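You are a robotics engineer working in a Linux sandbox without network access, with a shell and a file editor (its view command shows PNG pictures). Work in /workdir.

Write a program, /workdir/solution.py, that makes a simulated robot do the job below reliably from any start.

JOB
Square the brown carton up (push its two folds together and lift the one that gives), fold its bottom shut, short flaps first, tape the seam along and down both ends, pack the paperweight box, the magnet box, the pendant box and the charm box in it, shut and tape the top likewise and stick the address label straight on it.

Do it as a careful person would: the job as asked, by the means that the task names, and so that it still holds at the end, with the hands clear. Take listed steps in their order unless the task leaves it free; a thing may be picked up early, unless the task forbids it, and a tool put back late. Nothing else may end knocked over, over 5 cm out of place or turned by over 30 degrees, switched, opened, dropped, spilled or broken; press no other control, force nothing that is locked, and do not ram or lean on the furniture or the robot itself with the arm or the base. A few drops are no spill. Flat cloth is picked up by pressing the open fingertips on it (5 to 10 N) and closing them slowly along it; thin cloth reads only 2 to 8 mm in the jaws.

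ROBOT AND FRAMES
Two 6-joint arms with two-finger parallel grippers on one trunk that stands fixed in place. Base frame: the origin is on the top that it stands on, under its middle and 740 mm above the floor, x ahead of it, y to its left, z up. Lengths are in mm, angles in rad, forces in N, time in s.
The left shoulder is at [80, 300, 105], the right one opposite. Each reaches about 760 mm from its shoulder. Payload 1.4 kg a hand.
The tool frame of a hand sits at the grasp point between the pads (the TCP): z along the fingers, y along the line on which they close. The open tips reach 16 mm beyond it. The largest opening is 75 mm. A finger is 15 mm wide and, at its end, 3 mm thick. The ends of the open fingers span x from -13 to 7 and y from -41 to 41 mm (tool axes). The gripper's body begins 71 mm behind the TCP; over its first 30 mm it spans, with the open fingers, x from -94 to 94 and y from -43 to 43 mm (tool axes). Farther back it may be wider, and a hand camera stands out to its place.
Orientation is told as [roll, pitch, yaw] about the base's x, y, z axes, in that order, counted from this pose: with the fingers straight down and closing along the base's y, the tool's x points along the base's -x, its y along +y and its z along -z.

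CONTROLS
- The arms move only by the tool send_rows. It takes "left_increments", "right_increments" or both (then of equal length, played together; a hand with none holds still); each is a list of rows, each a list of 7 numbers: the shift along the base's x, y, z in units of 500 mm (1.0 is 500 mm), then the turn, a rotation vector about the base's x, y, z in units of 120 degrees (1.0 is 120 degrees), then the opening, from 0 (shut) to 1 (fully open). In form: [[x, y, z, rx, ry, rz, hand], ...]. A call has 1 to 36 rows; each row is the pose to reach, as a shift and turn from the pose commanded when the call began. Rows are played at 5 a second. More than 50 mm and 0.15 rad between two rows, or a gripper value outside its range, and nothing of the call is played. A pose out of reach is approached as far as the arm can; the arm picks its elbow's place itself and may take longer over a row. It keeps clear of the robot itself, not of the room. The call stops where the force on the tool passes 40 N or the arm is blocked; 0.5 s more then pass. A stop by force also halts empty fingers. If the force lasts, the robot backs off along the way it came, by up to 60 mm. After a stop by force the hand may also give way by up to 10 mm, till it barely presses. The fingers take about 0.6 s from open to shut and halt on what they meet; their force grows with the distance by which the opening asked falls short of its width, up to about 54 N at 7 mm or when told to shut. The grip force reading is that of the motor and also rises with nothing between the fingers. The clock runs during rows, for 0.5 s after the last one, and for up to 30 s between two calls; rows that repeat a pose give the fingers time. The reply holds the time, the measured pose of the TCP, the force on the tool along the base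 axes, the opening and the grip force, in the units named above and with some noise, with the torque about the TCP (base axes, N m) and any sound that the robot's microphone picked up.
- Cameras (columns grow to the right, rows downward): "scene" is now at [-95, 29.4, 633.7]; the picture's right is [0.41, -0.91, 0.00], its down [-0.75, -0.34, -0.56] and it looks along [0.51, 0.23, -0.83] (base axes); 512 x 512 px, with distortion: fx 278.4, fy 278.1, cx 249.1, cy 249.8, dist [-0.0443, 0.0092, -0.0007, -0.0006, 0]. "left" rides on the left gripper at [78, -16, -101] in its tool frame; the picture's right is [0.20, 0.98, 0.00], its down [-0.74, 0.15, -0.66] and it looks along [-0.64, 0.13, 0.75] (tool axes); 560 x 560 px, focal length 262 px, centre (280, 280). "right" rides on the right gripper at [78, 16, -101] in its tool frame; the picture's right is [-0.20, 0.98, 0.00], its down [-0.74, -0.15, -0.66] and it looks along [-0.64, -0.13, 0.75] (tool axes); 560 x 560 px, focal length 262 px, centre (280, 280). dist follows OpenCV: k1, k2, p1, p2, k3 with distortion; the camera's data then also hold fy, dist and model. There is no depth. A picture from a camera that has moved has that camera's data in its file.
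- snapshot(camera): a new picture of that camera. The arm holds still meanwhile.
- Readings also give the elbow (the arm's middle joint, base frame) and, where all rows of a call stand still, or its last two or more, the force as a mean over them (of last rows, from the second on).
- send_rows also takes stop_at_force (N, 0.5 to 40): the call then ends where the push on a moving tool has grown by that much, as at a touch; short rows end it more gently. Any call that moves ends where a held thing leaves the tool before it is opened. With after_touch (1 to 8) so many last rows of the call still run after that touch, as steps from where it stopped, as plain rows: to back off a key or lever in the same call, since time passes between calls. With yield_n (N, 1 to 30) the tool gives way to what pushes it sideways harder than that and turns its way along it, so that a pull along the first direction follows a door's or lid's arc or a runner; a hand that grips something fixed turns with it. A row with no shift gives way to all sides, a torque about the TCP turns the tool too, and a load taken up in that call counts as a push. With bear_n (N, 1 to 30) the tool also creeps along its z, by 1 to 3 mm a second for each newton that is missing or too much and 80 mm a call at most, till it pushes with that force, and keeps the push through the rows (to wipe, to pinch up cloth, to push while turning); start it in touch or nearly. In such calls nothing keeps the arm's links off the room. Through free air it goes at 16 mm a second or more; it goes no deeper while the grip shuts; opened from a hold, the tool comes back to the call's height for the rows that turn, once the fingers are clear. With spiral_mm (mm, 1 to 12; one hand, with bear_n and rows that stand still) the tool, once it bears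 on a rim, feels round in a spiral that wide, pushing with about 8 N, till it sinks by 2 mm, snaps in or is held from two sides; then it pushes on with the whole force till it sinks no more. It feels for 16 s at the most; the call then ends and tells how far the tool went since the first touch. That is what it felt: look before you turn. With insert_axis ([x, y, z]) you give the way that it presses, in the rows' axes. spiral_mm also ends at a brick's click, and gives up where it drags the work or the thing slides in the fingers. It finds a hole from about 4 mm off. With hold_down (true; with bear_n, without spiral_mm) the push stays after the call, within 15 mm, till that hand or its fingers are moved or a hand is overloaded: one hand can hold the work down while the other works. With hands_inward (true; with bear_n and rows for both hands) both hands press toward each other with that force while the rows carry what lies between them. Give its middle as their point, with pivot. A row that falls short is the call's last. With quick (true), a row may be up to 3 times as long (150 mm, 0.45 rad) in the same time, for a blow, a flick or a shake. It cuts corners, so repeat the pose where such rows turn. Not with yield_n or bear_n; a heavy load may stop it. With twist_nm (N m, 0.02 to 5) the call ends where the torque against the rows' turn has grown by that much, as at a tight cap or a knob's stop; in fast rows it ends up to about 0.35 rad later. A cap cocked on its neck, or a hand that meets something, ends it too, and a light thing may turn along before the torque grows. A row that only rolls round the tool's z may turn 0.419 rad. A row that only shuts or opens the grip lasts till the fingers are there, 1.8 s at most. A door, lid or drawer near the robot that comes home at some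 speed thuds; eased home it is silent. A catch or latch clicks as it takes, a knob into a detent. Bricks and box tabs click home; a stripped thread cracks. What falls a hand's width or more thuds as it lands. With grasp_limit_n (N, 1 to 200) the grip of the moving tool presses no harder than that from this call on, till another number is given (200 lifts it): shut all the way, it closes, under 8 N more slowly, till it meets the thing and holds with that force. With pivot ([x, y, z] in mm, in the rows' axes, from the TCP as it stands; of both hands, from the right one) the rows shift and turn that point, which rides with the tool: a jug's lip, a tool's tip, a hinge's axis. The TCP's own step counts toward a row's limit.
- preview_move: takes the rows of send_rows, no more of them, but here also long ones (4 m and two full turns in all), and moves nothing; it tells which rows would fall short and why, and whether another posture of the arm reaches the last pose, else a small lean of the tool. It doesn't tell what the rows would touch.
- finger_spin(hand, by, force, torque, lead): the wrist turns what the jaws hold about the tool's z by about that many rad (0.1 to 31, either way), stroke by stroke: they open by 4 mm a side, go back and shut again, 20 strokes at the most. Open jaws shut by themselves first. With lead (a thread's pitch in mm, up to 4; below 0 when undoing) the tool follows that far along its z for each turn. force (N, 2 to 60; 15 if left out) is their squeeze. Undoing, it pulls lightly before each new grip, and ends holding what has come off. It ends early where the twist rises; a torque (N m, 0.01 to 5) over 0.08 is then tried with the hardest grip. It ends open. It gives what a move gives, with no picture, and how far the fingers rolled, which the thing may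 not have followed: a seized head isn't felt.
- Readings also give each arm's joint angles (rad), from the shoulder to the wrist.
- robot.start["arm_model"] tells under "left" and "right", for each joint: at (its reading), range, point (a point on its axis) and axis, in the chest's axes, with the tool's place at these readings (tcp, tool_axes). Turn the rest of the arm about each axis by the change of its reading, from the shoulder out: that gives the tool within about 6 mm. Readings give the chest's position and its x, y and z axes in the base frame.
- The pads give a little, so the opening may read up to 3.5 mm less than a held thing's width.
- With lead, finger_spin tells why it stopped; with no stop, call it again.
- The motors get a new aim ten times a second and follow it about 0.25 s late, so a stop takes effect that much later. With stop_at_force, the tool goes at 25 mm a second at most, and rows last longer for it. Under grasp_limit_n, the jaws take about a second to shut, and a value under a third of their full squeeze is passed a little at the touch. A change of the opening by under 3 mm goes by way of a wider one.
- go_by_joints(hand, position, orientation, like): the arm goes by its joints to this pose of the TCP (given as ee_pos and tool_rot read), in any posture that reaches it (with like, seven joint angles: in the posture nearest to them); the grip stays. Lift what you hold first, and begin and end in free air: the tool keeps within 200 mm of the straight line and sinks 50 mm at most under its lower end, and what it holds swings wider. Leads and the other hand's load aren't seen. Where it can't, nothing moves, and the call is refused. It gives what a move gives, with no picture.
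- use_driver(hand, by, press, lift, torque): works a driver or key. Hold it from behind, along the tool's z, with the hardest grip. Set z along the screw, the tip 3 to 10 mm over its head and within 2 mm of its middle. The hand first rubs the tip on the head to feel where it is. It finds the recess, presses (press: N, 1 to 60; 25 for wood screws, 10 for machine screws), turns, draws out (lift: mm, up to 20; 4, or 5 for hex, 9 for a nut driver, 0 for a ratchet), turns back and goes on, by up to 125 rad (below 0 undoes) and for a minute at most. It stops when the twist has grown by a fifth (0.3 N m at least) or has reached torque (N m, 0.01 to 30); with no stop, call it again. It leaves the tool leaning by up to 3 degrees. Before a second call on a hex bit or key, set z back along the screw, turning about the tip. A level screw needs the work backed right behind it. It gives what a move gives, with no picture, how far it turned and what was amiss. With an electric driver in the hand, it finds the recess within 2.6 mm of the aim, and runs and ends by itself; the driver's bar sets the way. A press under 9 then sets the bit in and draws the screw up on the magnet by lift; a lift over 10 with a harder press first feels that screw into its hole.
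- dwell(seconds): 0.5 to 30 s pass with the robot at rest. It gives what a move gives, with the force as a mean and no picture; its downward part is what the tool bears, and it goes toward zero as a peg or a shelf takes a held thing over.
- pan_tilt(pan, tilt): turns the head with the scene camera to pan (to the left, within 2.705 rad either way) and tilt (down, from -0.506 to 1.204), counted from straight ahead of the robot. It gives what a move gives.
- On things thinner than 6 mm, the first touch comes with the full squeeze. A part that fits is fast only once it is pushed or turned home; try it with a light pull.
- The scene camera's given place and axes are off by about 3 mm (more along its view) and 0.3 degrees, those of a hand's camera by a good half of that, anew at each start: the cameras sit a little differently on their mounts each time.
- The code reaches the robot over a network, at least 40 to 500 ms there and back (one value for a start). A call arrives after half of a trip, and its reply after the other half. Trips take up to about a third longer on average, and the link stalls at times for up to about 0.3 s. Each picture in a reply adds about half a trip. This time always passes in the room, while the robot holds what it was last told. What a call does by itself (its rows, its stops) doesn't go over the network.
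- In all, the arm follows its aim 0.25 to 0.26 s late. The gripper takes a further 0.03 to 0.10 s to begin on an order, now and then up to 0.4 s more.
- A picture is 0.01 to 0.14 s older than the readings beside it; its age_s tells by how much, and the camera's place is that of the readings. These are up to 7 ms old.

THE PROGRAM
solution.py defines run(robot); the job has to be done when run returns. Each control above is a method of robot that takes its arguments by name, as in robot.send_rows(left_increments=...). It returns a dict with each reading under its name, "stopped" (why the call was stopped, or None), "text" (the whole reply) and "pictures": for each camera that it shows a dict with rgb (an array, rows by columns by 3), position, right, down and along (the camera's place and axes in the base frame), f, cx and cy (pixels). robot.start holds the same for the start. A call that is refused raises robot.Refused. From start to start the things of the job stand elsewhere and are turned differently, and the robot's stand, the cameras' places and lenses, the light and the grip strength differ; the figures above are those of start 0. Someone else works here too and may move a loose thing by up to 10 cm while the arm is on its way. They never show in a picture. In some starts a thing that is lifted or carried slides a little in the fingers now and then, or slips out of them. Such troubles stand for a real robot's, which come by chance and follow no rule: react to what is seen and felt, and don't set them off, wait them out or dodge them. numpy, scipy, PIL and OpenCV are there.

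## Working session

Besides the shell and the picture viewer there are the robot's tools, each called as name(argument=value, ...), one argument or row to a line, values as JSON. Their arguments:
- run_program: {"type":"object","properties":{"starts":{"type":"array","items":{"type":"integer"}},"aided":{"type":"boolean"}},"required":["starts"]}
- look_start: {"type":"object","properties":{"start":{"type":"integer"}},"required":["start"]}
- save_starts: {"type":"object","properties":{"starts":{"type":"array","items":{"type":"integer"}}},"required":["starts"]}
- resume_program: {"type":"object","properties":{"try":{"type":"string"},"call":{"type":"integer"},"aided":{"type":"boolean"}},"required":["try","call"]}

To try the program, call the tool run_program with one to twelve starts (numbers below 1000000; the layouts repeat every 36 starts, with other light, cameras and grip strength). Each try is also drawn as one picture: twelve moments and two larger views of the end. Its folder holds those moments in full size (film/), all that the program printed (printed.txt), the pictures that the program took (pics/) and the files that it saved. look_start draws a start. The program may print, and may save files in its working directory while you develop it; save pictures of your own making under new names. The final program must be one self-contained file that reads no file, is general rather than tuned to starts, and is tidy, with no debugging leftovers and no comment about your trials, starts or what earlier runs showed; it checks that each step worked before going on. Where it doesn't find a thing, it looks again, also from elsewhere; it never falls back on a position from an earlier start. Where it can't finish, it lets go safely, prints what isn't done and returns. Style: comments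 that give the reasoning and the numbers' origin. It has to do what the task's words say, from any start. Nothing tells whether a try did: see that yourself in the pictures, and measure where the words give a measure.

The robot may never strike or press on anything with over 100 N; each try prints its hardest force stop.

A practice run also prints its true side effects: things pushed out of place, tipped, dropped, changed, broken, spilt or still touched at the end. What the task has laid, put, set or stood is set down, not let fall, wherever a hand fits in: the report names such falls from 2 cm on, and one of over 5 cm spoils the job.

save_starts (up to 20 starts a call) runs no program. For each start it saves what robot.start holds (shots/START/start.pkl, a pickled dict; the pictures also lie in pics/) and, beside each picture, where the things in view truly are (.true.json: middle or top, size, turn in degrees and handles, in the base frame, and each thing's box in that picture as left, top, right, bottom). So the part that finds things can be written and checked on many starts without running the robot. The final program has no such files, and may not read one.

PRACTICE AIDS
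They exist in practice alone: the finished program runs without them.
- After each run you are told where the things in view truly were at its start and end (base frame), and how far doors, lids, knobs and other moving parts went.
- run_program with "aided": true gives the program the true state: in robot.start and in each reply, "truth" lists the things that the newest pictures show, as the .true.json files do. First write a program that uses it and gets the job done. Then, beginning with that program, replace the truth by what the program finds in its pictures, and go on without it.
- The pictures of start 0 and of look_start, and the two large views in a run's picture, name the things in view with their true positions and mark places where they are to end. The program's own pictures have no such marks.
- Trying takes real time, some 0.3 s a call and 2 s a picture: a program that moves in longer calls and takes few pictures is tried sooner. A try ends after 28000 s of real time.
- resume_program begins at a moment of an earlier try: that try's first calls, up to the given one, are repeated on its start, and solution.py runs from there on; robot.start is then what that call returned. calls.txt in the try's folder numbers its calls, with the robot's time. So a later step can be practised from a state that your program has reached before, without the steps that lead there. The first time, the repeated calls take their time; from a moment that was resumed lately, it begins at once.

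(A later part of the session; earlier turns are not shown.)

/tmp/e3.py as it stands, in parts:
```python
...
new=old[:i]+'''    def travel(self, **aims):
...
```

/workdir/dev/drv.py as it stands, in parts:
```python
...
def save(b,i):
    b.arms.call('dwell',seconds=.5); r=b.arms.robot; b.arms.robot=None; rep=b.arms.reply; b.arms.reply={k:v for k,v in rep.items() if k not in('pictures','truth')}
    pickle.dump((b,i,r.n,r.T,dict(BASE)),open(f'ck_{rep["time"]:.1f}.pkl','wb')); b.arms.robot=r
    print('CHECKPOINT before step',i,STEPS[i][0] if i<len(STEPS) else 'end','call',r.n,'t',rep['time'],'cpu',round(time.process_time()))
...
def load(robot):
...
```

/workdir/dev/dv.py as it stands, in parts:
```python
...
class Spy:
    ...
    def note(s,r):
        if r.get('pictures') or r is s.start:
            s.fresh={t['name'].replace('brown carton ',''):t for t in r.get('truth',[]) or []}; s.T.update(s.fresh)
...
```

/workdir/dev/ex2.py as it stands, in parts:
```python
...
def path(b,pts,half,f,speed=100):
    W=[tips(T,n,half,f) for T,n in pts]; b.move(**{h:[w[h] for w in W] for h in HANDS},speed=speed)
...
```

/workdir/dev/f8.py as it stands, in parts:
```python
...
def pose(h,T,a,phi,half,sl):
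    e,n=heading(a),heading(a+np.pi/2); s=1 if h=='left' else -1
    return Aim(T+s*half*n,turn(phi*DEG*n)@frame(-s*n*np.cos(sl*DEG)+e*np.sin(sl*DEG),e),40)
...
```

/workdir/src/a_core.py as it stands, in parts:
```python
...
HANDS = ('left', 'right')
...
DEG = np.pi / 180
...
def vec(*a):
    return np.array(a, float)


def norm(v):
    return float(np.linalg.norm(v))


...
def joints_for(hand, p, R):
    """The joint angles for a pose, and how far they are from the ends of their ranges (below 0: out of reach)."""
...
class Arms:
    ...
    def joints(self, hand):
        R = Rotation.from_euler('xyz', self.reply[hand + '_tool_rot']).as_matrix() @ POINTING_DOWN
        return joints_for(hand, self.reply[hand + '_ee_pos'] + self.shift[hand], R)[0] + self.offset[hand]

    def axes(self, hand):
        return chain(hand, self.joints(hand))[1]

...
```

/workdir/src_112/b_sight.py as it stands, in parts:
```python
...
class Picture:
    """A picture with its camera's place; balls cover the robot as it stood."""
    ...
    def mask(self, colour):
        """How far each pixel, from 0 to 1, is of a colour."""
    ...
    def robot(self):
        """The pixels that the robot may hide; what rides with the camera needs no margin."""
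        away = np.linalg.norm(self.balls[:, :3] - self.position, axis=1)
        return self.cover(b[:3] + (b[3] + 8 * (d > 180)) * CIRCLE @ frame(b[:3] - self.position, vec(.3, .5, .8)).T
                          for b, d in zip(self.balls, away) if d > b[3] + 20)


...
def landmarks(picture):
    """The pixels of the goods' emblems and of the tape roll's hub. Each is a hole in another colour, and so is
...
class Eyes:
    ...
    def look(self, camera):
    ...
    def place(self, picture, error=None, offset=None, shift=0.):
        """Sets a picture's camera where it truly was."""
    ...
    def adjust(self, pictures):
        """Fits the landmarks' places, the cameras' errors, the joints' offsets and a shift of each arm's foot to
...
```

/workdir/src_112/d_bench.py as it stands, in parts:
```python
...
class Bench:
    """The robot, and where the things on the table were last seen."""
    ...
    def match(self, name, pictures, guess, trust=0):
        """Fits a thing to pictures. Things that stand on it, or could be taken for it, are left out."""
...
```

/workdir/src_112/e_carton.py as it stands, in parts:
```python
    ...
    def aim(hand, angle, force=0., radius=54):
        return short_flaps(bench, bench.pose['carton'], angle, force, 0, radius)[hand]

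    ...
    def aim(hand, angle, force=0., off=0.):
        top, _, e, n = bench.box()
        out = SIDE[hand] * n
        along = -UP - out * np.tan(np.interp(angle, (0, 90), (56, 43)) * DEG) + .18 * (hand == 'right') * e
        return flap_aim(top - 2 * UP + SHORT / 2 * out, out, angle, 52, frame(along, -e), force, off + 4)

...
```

```bash
cd /workdir; python -c "
from PIL import Image
d='runs/112_start2446/pics/'
ims=[Image.open(d+p+'.png').convert('RGB') for p in ('133_scene','139_scene','140_left','141_right')]
W=Image.new('RGB',(1200,1200))
for k,i in enumerate(ims): W.paste(i.resize((600,600)),(600*(k%2),600*(k//2)))
W.save('pics/m.png')"; grep -E "carton|drag|STEP|FAIL" runs/088_start34/log.txt | head -40 | cut -c1-200; ls runs/088_start34/*.pkl
```

```text
==== STEP 0 finding the things
   carton [176. 313.] [172.] | [176. 313.   7.] a=-7 ez=[-13. -99.  -1.] th=2 
==== STEP 1 making room
80 122s drag:12 R [255 -123  86] off[2 3 3] 1d F[-0 -2 -1] g0
81 123s drag:13 R [253 -125  65] off[0 1 2] 1d F[0 -1 1] g0
82 124s drag:13 R [253 -125  65] off[-0 1 2] 1d F[1 0 1] g0
85 127s drag:16 R [249 -125  5] off[-4 0 -3] 1d F[-0 1 6] g0
86 130s drag:18 R [316 -284  3] off[-6 16 -5] 4d F[-2 4 11] g0
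87 132s drag:21 R [321 -299  3] off[-7 18 -5] 4d F[-3 4 11] g0
88 132s drag:21 R [321 -300  3] off[-9 19 -5] 4d F[-3 5 13] g0
89 134s drag:22 R [323 -299  4] off[2 1 1] 0d F[2 -2 1] g0
90 135s drag:23 R [321 -298  78] off[-1 3 -5] 1d F[1 -1 -1] g0
CHECKPOINT before step 2 laying the flat carton in front call 98 t 141.7 cpu 17
==== STEP 2 laying the flat carton in front
99 SEE lay_flat_carton:75 carton [177. 312.] [172.] ov 0.94 | true [176. 313.   8.] a=-7 ez=[-13. -99.   0.] th=2 
100 145s drag:12 L [256 393 86] off[2 1 1] 1d F[1 2 2] g0
101 150s drag:12 R [166 224 85] off[1 1 -0] 3d F[2 6 1] g0
102 151s drag:13 L [255 392 67] off[1 0 2] 1d F[1 1 1] g0 R [166 224 71] off[2 1 6] 1d F[-3 -9 -2] g0
103 152s drag:13 L [254 391 66] off[1 -0 1] 1d F[0 2 1] g0 R [163 220 55] off[1 -2 -10] 1d F[1 -1 -0] g0
106 CONFIRM carton [178. 312.] [172.] ov 0.92 was [177. 312.] [172.]
107 155s drag:16 L [251 390  9] off[-3 -1 -1] 1d F[0 -0 2] g0 R [163 220 10] off[-1 -3 0] 1d F[2 5 8] g0
108 160s drag:18 L [414 170  6] off[-22 28 -4] 7d F[-6 5 9] g0 R [244 93  8] off[-9 7 -2] 2d F[0 4 7] g0
109 161s drag:21 L [431 145  6] off[-26 31 -4] 8d F[-7 6 9] g0 R [253 86  8] off[-9 7 -2] 2d F[-1 3 8] g0
110 162s drag:21 L [431 145  6] off[-31 34 -4] 9d F[-8 7 9] g0 R [253 86  8] off[-9 6 -2] 2d F[-2 3 7] g0
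111 163s drag:22 L [432 148  8] off[1 3 2] 1d F[4 -1 3] g0 R [252 88  9] off[-2 2 1] 2d F[1 -2 2] g0
112 164s drag:23 L [435 145 75] off[-1  3 -10] 1d F[-1 0 -2] g0 R [253 86 76] off[0 -0 -9] 1d F[-1 -3 -3] g0
113 SEE lay_flat_carton:75 carton [327. 144.] [129.] ov 0.97 | true [326. 145.   8.] a=-51 ez=[-77. -63.  -0.] th=2 
114 167s drag:12 L [358 250 84] off[1 -2 -1] 1d F[5 -2 1] g0
115 169s drag:12 R [294 38 83] off[-4 1 -2] 0d F[-1 -2 -1] g0
116 171s drag:13 L [357 250 66] off[-0 -1 1] 1d F[2 -1 2] g0 R [295 40 70] off[-3 2 5] 1d F[1 3 2] g0
117 172s drag:13 L [357 252 66] off[0 -1 1] 1d F[1 -0 0] g0 R [298 37 69] off[-3 2 4] 0d F[0 1 1] g0
120 CONFIRM carton [322. 149.] [129.] ov 0.96 was [327. 144.] [129.]
121 175s drag:16 L [351 252  9] off[-6 1 -1] 1d F[-1 -0 2] g0 R [294 35  8] off[-4 -2 -2] 1d F[0 1 4] g0
122 177s drag:18 L [395 207  7] off[-20 22 -3] 6d F[-4 4 8] g0 R [244 41  8] off[9 -14 -2] 3d F[2 -3 7] g0
123 178s drag:21 L [412 186  7] off[-23 23 -3] 6d F[-5 5 8] g0 R [230 51  8] off[4 -18 -2] 4d F[-1 -4 7] g0
124 179s drag:21 L [412 186  7] off[-25 24 -3] 7d F[-6 4 9] g0 R [231 51  7] off[-0 -21 -3] 4d F[-0 -5 8] g0
125 180s drag:22 L [413 188  8] off[1 3 1] 1d F[4 -1 4] g0 R [233 50  9] off[2 -1 2] 2d F[2 4 3] g0
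126 181s drag:23 L [415 187 77] off[0 2 -8] 1d F[2 -0 -1] g0 R [234 54 75] off[-1 -1 -10] 1d F[-1 -1 -2] g0
127 SEE lay_flat_carton:75 carton [329. 114.] [93.] ov 0.98 | true [328. 116.   7.] a=-87 ez=[-100.   -5.    0.] th=2 
128 183s drag:12 L [416 185 79] off[0 2 -6] 1d F[-1 -0 -2] g0
runs/088_start34/ck_115.7.pkl
runs/088_start34/ck_141.7.pkl
runs/088_start34/ck_197.4.pkl
runs/088_start34/ck_230.2.pkl
runs/088_start34/ck_260.2.pkl
runs/088_start34/ck_287.0.pkl
runs/088_start34/ck_322.0.pkl
runs/088_start34/ck_435.0.pkl
runs/088_start34/ck_470.9.pkl
runs/088_start34/ck_610.7.pkl
runs/088_start34/ck_636.0.pkl
runs/088_start34/ck_681.1.pkl
runs/088_start34/ck_795.5.pkl
runs/088_start34/ck_864.9.pkl
runs/088_start34/looks.pkl
```

View /workdir/pics/m.png

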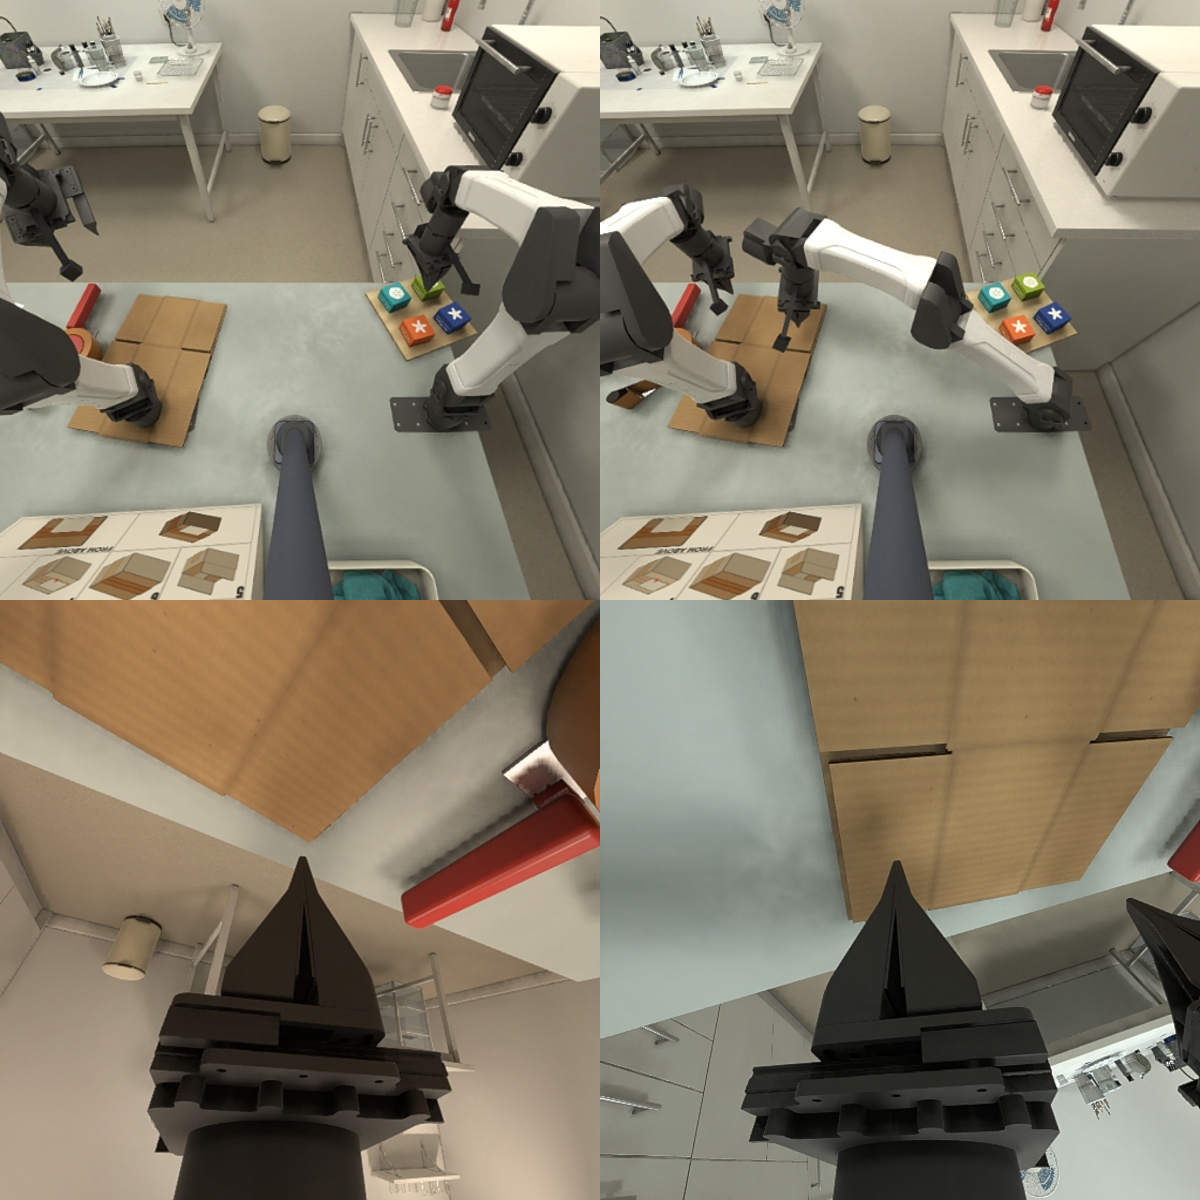

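```bash
cd /workdir; cat > dev/off.py <<'E'
"""replay saved pictures of a run offline"""
import sys; sys.path.insert(0,'/workdir/dev')
import dv; from dv import *
import json
from PIL import Image
def data(p):
    d=json.load(open(p+'.json')); d['rgb']=np.array(Image.open(p+'.png').convert('RGB')); return d
class R0:
    class Refused(Exception): pass
    def __init__(s,d):
        s.start=pickle.load(open('/workdir/shots/34/start.pkl','rb'))
        s.d=d
    def snapshot(s,camera): return {'pictures':{camera:data(s.next)}}
d='/workdir/runs/112_start2446/pics/'
r=R0(d); b=Bench(r); b.arms.table=(400,-365,920)
Q={h:b.arms.joints(h) for h in HANDS}; b.arms.joints=lambda h:Q[h]
def setq(h,f):
    P=Picture(h,data(f),None); R=P.axes@b.eyes.mount[h][1].T; Q[h]=joints_for(h,P.position-R@b.eyes.mount[h][0],R)[0]
pics={}
for f in sorted(glob.glob(d+'*.png')):
    f=f[:-4]; n,c=os.path.basename(f).split('_')
    if n=='139':
        setq('left',d+'140_left'); setq('right',d+'141_right')
        for h in HANDS: b.arms.aim[h].gap=0
    if int(n)>141: break
    if c!='scene': setq(c,f)
    r.next=f; pics[n+c[0]]=b.eyes.look(c)
b.note('gun',vec(212,504,170*DEG)); b.note('carton',vec(180,310,173*DEG))
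for S in (['139s'],['140l'],['141r'],['139s','140l'],['139s','141r'],['139s','140l','141r']):
    p,o=b.match('carton',[pics[s] for s in S],b.pose['carton'],1); print(S,p.round(2),round(o,2))
Image.fromarray(np.hstack([cv2.resize((pics[s].mask('card')*200+pics[s].robot()*55).astype(np.uint8),(400,400)) for s in ('139s','140l','141r')])).save('/workdir/pics/m.png')
for s in ('139s','140l','141r'): print(np.exp(pics[s].table))
E
python dev/off.py
```

```text
['139s'] [177.6 308.4   3. ] 0.97
['140l'] [163.6 312.3   3. ] 0.97
['141r'] [184.9 334.6   3. ] 0.97
['139s', '140l'] [171.1 308.8   3. ] 0.94
['139s', '141r'] [184.8 334.1   3.1] 0.92
['139s', '140l', '141r'] [176.9 331.1   2.9] 0.9
[173.7 176.2 160.6]
[176.5 168.1 148.8]
[157.4 167.  158.1]
```

View /workdir/pics/m.png

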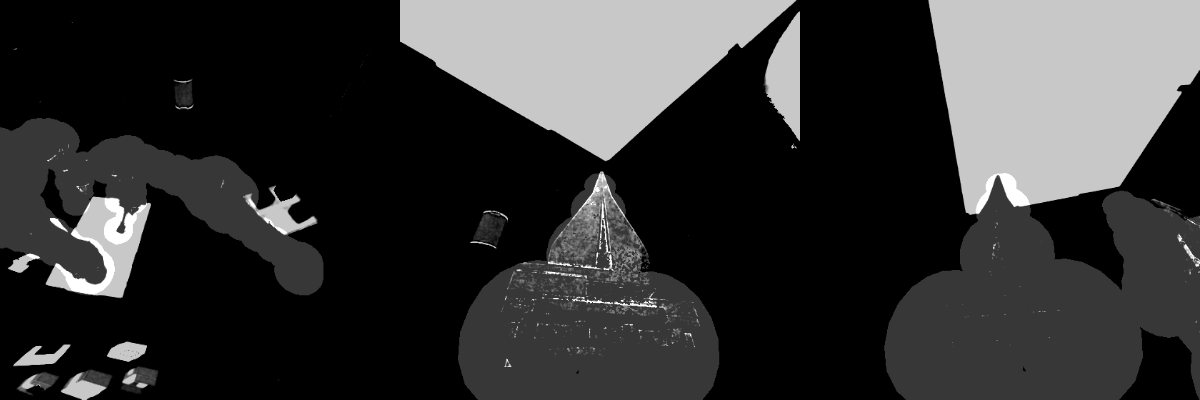

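```bash
cd /workdir; cat >> dev/off.py <<'E'
print('--- calibrated')
for h in HANDS: setq(h,d+'000_'+h); b.arms.home[h]=Q[h].copy()
P=[p for k,p in pics.items() if 0<int(k[:3])<89]
print(len(P),[ (k,list(landmarks(p))) for k,p in pics.items() if 0<int(k[:3])<89 and k[3]=='r'])
b.eyes.adjust(P)
for h in HANDS: print(h,(b.arms.offset[h]/DEG).round(1),b.arms.shift[h].round(1),b.eyes.error[h].round(3))
print(b.eyes.error['scene'].round(3))
for s in ('139s','140l','141r'): b.eyes.place(pics[s])
for S in (['139s'],['140l'],['141r'],['139s','140l'],['139s','141r'],['139s','140l','141r']):
    p,o=b.match('carton',[pics[s] for s in S],b.pose['carton'],1); print(S,p.round(3),round(o,2))
E
python dev/off.py | tail -12; grep -h CONFIRM runs/108_start*/log.txt | grep carton | python -c "
import sys,re,numpy as np
D=[]
for l in sys.stdin:
    v=[np.array(x.split(),float) for x in re.findall(r'\[([^\]]*)\]',l)]
    D.append((len(v[1]),np.linalg.norm(np.r_[v[0]-v[2],(v[1][0]-v[3][0])*2.9])))
D=np.array(D)
for k in set(D[:,0]): print(k,np.sort(D[D[:,0]==k,1]).round()[::-1][:25])"
```

```text
[157.4 167.  158.1]
--- calibrated
34 [('055r', ['paperweight box', 'magnet box', 'pendant box', 'charm box']), ('057r', ['paperweight box', 'magnet box', 'pendant box', 'charm box']), ('060r', ['magnet box', 'pendant box', 'charm box']), ('062r', ['paperweight box', 'magnet box', 'pendant box', 'charm box', 'hub']), ('064r', ['paperweight box', 'magnet box', 'pendant box', 'charm box']), ('067r', ['magnet box', 'pendant box', 'charm box']), ('069r', ['paperweight box', 'magnet box', 'pendant box', 'charm box', 'hub']), ('071r', ['paperweight box', 'pendant box', 'charm box']), ('074r', ['paperweight box', 'pendant box', 'charm box']), ('077r', []), ('079r', ['hub']), ('081r', ['hub']), ('084r', []),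 ('086r', ['hub'])]
left [-0.1  0.6 -0.2 -2.5 -0.3 -2.3] [-11.4   1.3   0.2] [-0.5 -0.2 -2.5 -0.   0.   0. ]
right [0.5 0.8 0.7 2.5 0.7 4.5] [12.  -4.2 -0.3] [ 0.6 -0.2 -0.4  0.  -0.  -0. ]
[-1.8  0.2  1.2 -0.  -0.   0. ]
['139s'] [177.9 313.2   3. ] 0.98
['140l'] [168.4 311.6   3. ] 0.97
['141r'] [171.9 327.8   2.9] 0.95
['139s', '140l'] [173.7 313.4   3. ] 0.96
['139s', '141r'] [180.2 325.2   2.9] 0.92
['139s', '140l', '141r'] [176.7 327.5   2.9] 0.93
1.0 [9. 7. 7. 4. 4. 3. 3. 3. 3. 3. 3. 3. 3. 2. 2. 2. 2. 1. 1. 1. 1. 1. 1. 1.
 1.]
2.0 [3. 1. 0. 0. 0. 0. 0. 0. 0. 0. 0.]
5.0 [17. 17. 13. 13. 13. 12. 12. 11. 10. 10. 10. 10.  9.  9.  9.  6.  5.  5.
  4.  4.  4.  4.  4.  4.  3.]
```

```bash
cd /workdir; cp solution.py sol_112.py; cat > solution.py <<'E'
def run(robot):
    print(robot.start['text'])
    for t in robot.start.get('truth', []):
        print(t['name'], t.get('centre'), t.get('now'))
    for c in ('right', 'left', 'scene'):
        robot.snapshot(camera=c)
    robot.pan_tilt(pan=-.7, tilt=1.0)
    r = robot.snapshot(camera='scene')
    print(r['text'])
E
```

```text
(no output)
```

resume_program(
  try="112_start2405",
  call=120,
  aided=true,
)

```text
start 2405: the program ran to its end; ended at 185 s after 5 calls; force stops 1, the hardest at 40 N; side effects: order carton is still touched; order carton right is still touched; order carton back is still touched; order carton left is still touched; picture: runs/113_start2405/film.png
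truly, at the start (base frame, mm): paperweight box middle [284.0, -597.0, 28.0], turned -136.0 degrees; brown carton inside top [322.0, -340.0, 74.0], turned 90.0 degrees; magnet box middle [209.0, -664.0, 28.0], turned -144.0 degrees; pendant box middle [351.0, -672.0, 28.0], turned -141.0 degrees; charm box middle [276.0, -739.0, 28.0], turned -133.0 degrees; address label middle [308.0, 125.0, 75.0], turned 90.0 degrees; brown carton front bottom flap middle [363.0, -340.0, 2.0], turned to 0.0 degrees (shut 90.0, open 0.0); brown carton left bottom flap middle [359.0, -370.0, 8.0], turned to 0.0 degrees (shut 90.0, open 0.0); brown carton back bottom flap middle [363.0, -200.0, 11.0], turned to 0.0 degrees (shut 90.0, open 0.0); brown carton left wall middle [277.0, -370.0, 8.0], turned to 2.0 degrees (shut 90.0, open 0.0); brown carton back wall middle [277.0, -200.0, 11.0], turned to 178.0 degrees (shut 90.0, open 0.0); label feeder middle [282.0, 125.0, 38.0], turned 90.0 degrees; brown carton front top flap middle [191.0, -340.0, 2.0], turned to 0.0 degrees (shut 90.0, open 0.0); brown carton left top flap middle [195.0, -370.0, 8.0], turned to 0.0 degrees (shut 90.0, open 0.0); brown carton back top flap middle [191.0, -200.0, 11.0], turned to 0.0 degrees (shut 90.0, open 0.0); red tape gun middle [242.0, -15.0, 29.0], turned 180.0 degrees
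truly, at the end (base frame, mm): brown carton middle [301.0, -282.0, 2.0], turned 90.0 degrees; brown carton inside top [345.0, -282.0, 74.0], turned 90.0 degrees; magnet box middle [209.0, -664.0, 28.0], turned -144.0 degrees; charm box middle [276.0, -739.0, 28.0], turned -133.0 degrees; address label middle [308.0, 125.0, 75.0], turned 90.0 degrees; brown carton left wall middle [301.0, -342.0, 62.0], turned to 54.1 degrees (shut 90.0, open 0.0); brown carton right wall middle [300.0, -139.0, 59.0], turned to 54.1 degrees (shut 90.0, open 0.0); brown carton left top flap middle [218.0, -343.0, 62.0], turned to 0.0 degrees (shut 90.0, open 0.0); brown carton left bottom flap middle [383.0, -342.0, 62.0], turned to 0.4 degrees (shut 90.0, open 0.0); brown carton right top flap middle [218.0, -140.0, 59.0], turned to -0.1 degrees (shut 90.0, open 0.0); brown carton back wall middle [301.0, -200.0, 119.0], turned to 125.9 degrees (shut 90.0, open 0.0); brown carton right bottom flap middle [383.0, -139.0, 59.0], turned to -0.0 degrees (shut 90.0, open 0.0); brown carton back top flap middle [214.0, -200.0, 119.0], turned to 0.5 degrees (shut 90.0, open 0.0); brown carton front top flap middle [214.0, -282.0, 2.0], turned to 0.0 degrees (shut 90.0, open 0.0); brown carton front bottom flap middle [387.0, -282.0, 2.0], turned to 0.1 degrees (shut 90.0, open 0.0); brown carton back bottom flap middle [387.0, -200.0, 119.0], turned to 0.0 degrees (shut 90.0, open 0.0)
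truly, parts that move: brown carton front bottom flap turns from 90 (shut) to 0 (open) degrees: 0 at the start, 0 to 0.1 on the way, 0.1 at the end; brown carton left bottom flap turns from 90 (shut) to 0 (open) degrees: 0 at the start, 0 to 0.5 on the way, 0.4 at the end; brown carton back bottom flap turns from 90 (shut) to 0 (open) degrees: 0 at the start, 0 to 0 on the way, 0 at the end; brown carton left wall turns from 90 (shut) to 0 (open) degrees: 2 at the start, 2 to 54.1 on the way, 54.1 at the end; brown carton back wall turns from 90 (shut) to 0 (open) degrees: 178 at the start, 125.9 to 178 on the way, 125.9 at the end; brown carton front top flap turns from 90 (shut) to 0 (open) degrees: 0 at the start, 0 to 0 on the way, 0 at the end; brown carton left top flap turns from 90 (shut) to 0 (open) degrees: 0 at the start, 0 to 0 on the way, 0 at the end; brown carton back top flap turns from 90 (shut) to 0 (open) degrees: 0 at the start, 0 to 0.6 on the way, 0.5 at the end
time: 181.2
left_ee_pos: [296.8, -82.8, 124.6]
left_tool_rot: [-0.879, 0.006, 0.258]
left_ft_force: [0.5, 3.6, 0.8]
left_torque: [0.03, 0.03, -0.04]
left_gripper_width: 5.8
left_finger_force: 0.2
left_joint angles: [0.785, 0.147, 0.0, 2.007, 0.182, 1.169, 1.22]
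left_elbow: [101.4, 254.6, 365.6]
right_ee_pos: [283.2, -416.4, 8.9]
right_tool_rot: [0.689, -0.063, -0.41]
right_ft_force: [0.1, 0.0, -0.2]
right_torque: [-0.06, 0.0, 0.03]
right_gripper_width: 0.1
right_finger_force: 40.8
right_joint angles: [-0.817, 0.391, 0.0, 1.998, 1.014, 0.923, -0.517]
right_elbow: [142.6, -387.3, 346.5]
left joints allow a turn about the tool's z of: [3.316, -0.698]
right joints allow a turn about the tool's z of: [2.793, -1.571]
chest position: [0.1, 0.0, 105.0]
chest axes: [[1.0, 0.0, 0.0], [0.0, 1.0, 0.0], [0.0, 0.0, 1.0]]
head pan, tilt: [0.0, 0.948]
stops so far: 1, the hardest at 40 N
stopped in row 3 (right hand): the force on the tool passed its limit at 40 N (the readings are from after the stop); the commanded pose is now the measured one
paperweight box [284.0, -597.0, 28.0] None
brown carton inside None None
magnet box [209.0, -664.0, 28.0] None
pendant box [351.0, -672.0, 28.0] None
charm box [276.0, -739.0, 28.0] None
address label [308.0, 125.0, 75.0] None
brown carton left wall [301.0, -342.0, 62.0] 54.1
brown carton left top flap [218.0, -342.0, 62.0] 0.0
brown carton left bottom flap [383.0, -342.0, 62.0] 0.4
brown carton back wall [301.0, -200.0, 119.0] 125.9
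brown carton back top flap [214.0, -200.0, 119.0] 0.5
brown carton front top flap [214.0, -282.0, 2.0] 0.0
brown carton front bottom flap [387.0, -282.0, 2.0] 0.1
brown carton back bottom flap [387.0, -200.0, 119.0] 0.0
label feeder [282.0, 125.0, 38.0] None
goods board [280.0, -668.0, 4.0] None
taken
```

```bash
cd /workdir; cp sol_112.py solution.py; cat dev/ed.py dev/build.py; diff -rq src src_112 && echo "src = src_112"; grep -n "confirm(" src/*.py
```

```text
"""tiny exact-replace helper: from ed import *; R(file, old, new)"""
import glob
def R(f,old,new,n=1):
    p=glob.glob(f'/workdir/src/{f}*.py')[0] if len(f)==1 else f; s=open(p).read()
    assert s.count(old)==n,(f,s.count(old),old); open(p,'w').write(s.replace(old,new))
"""build.py [dev]: writes solution.py, either the single file or the dev stub"""
import glob,sys
if len(sys.argv)>1:
    text="import sys; sys.path.insert(0,'/workdir/dev')\nfrom drv import *\ndef run(robot): drive(robot,retry=True)\n"
else:
    text=''.join(l for f in sorted(glob.glob('/workdir/src/[a-z]_*.py')) for l in open(f) if '#DEV' not in l)
    compile(text,'solution.py','exec')
open('/workdir/solution.py','w').write(text); print(len(text.split('\n')),'lines')
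src = src_112
src/d_bench.py:156:    def confirm(self, names, *cameras, within=15, follow=False):
src/e_carton.py:14:    bench.confirm(names, *fingertips(way[0]))
src/e_carton.py:118:    bench.confirm(['carton'], within=10)
src/e_carton.py:263:    bench.confirm(['carton'])
src/e_carton.py:374:    bench.confirm(['carton'])
src/e_carton.py:383:        bench.confirm(['carton'], within=30, follow=True)       # the push drags it along a little
src/f_tools.py:18:    bench.confirm([name], hand, within=12)
src/f_tools.py:429:    bench.confirm(['carton'], within=12)
```

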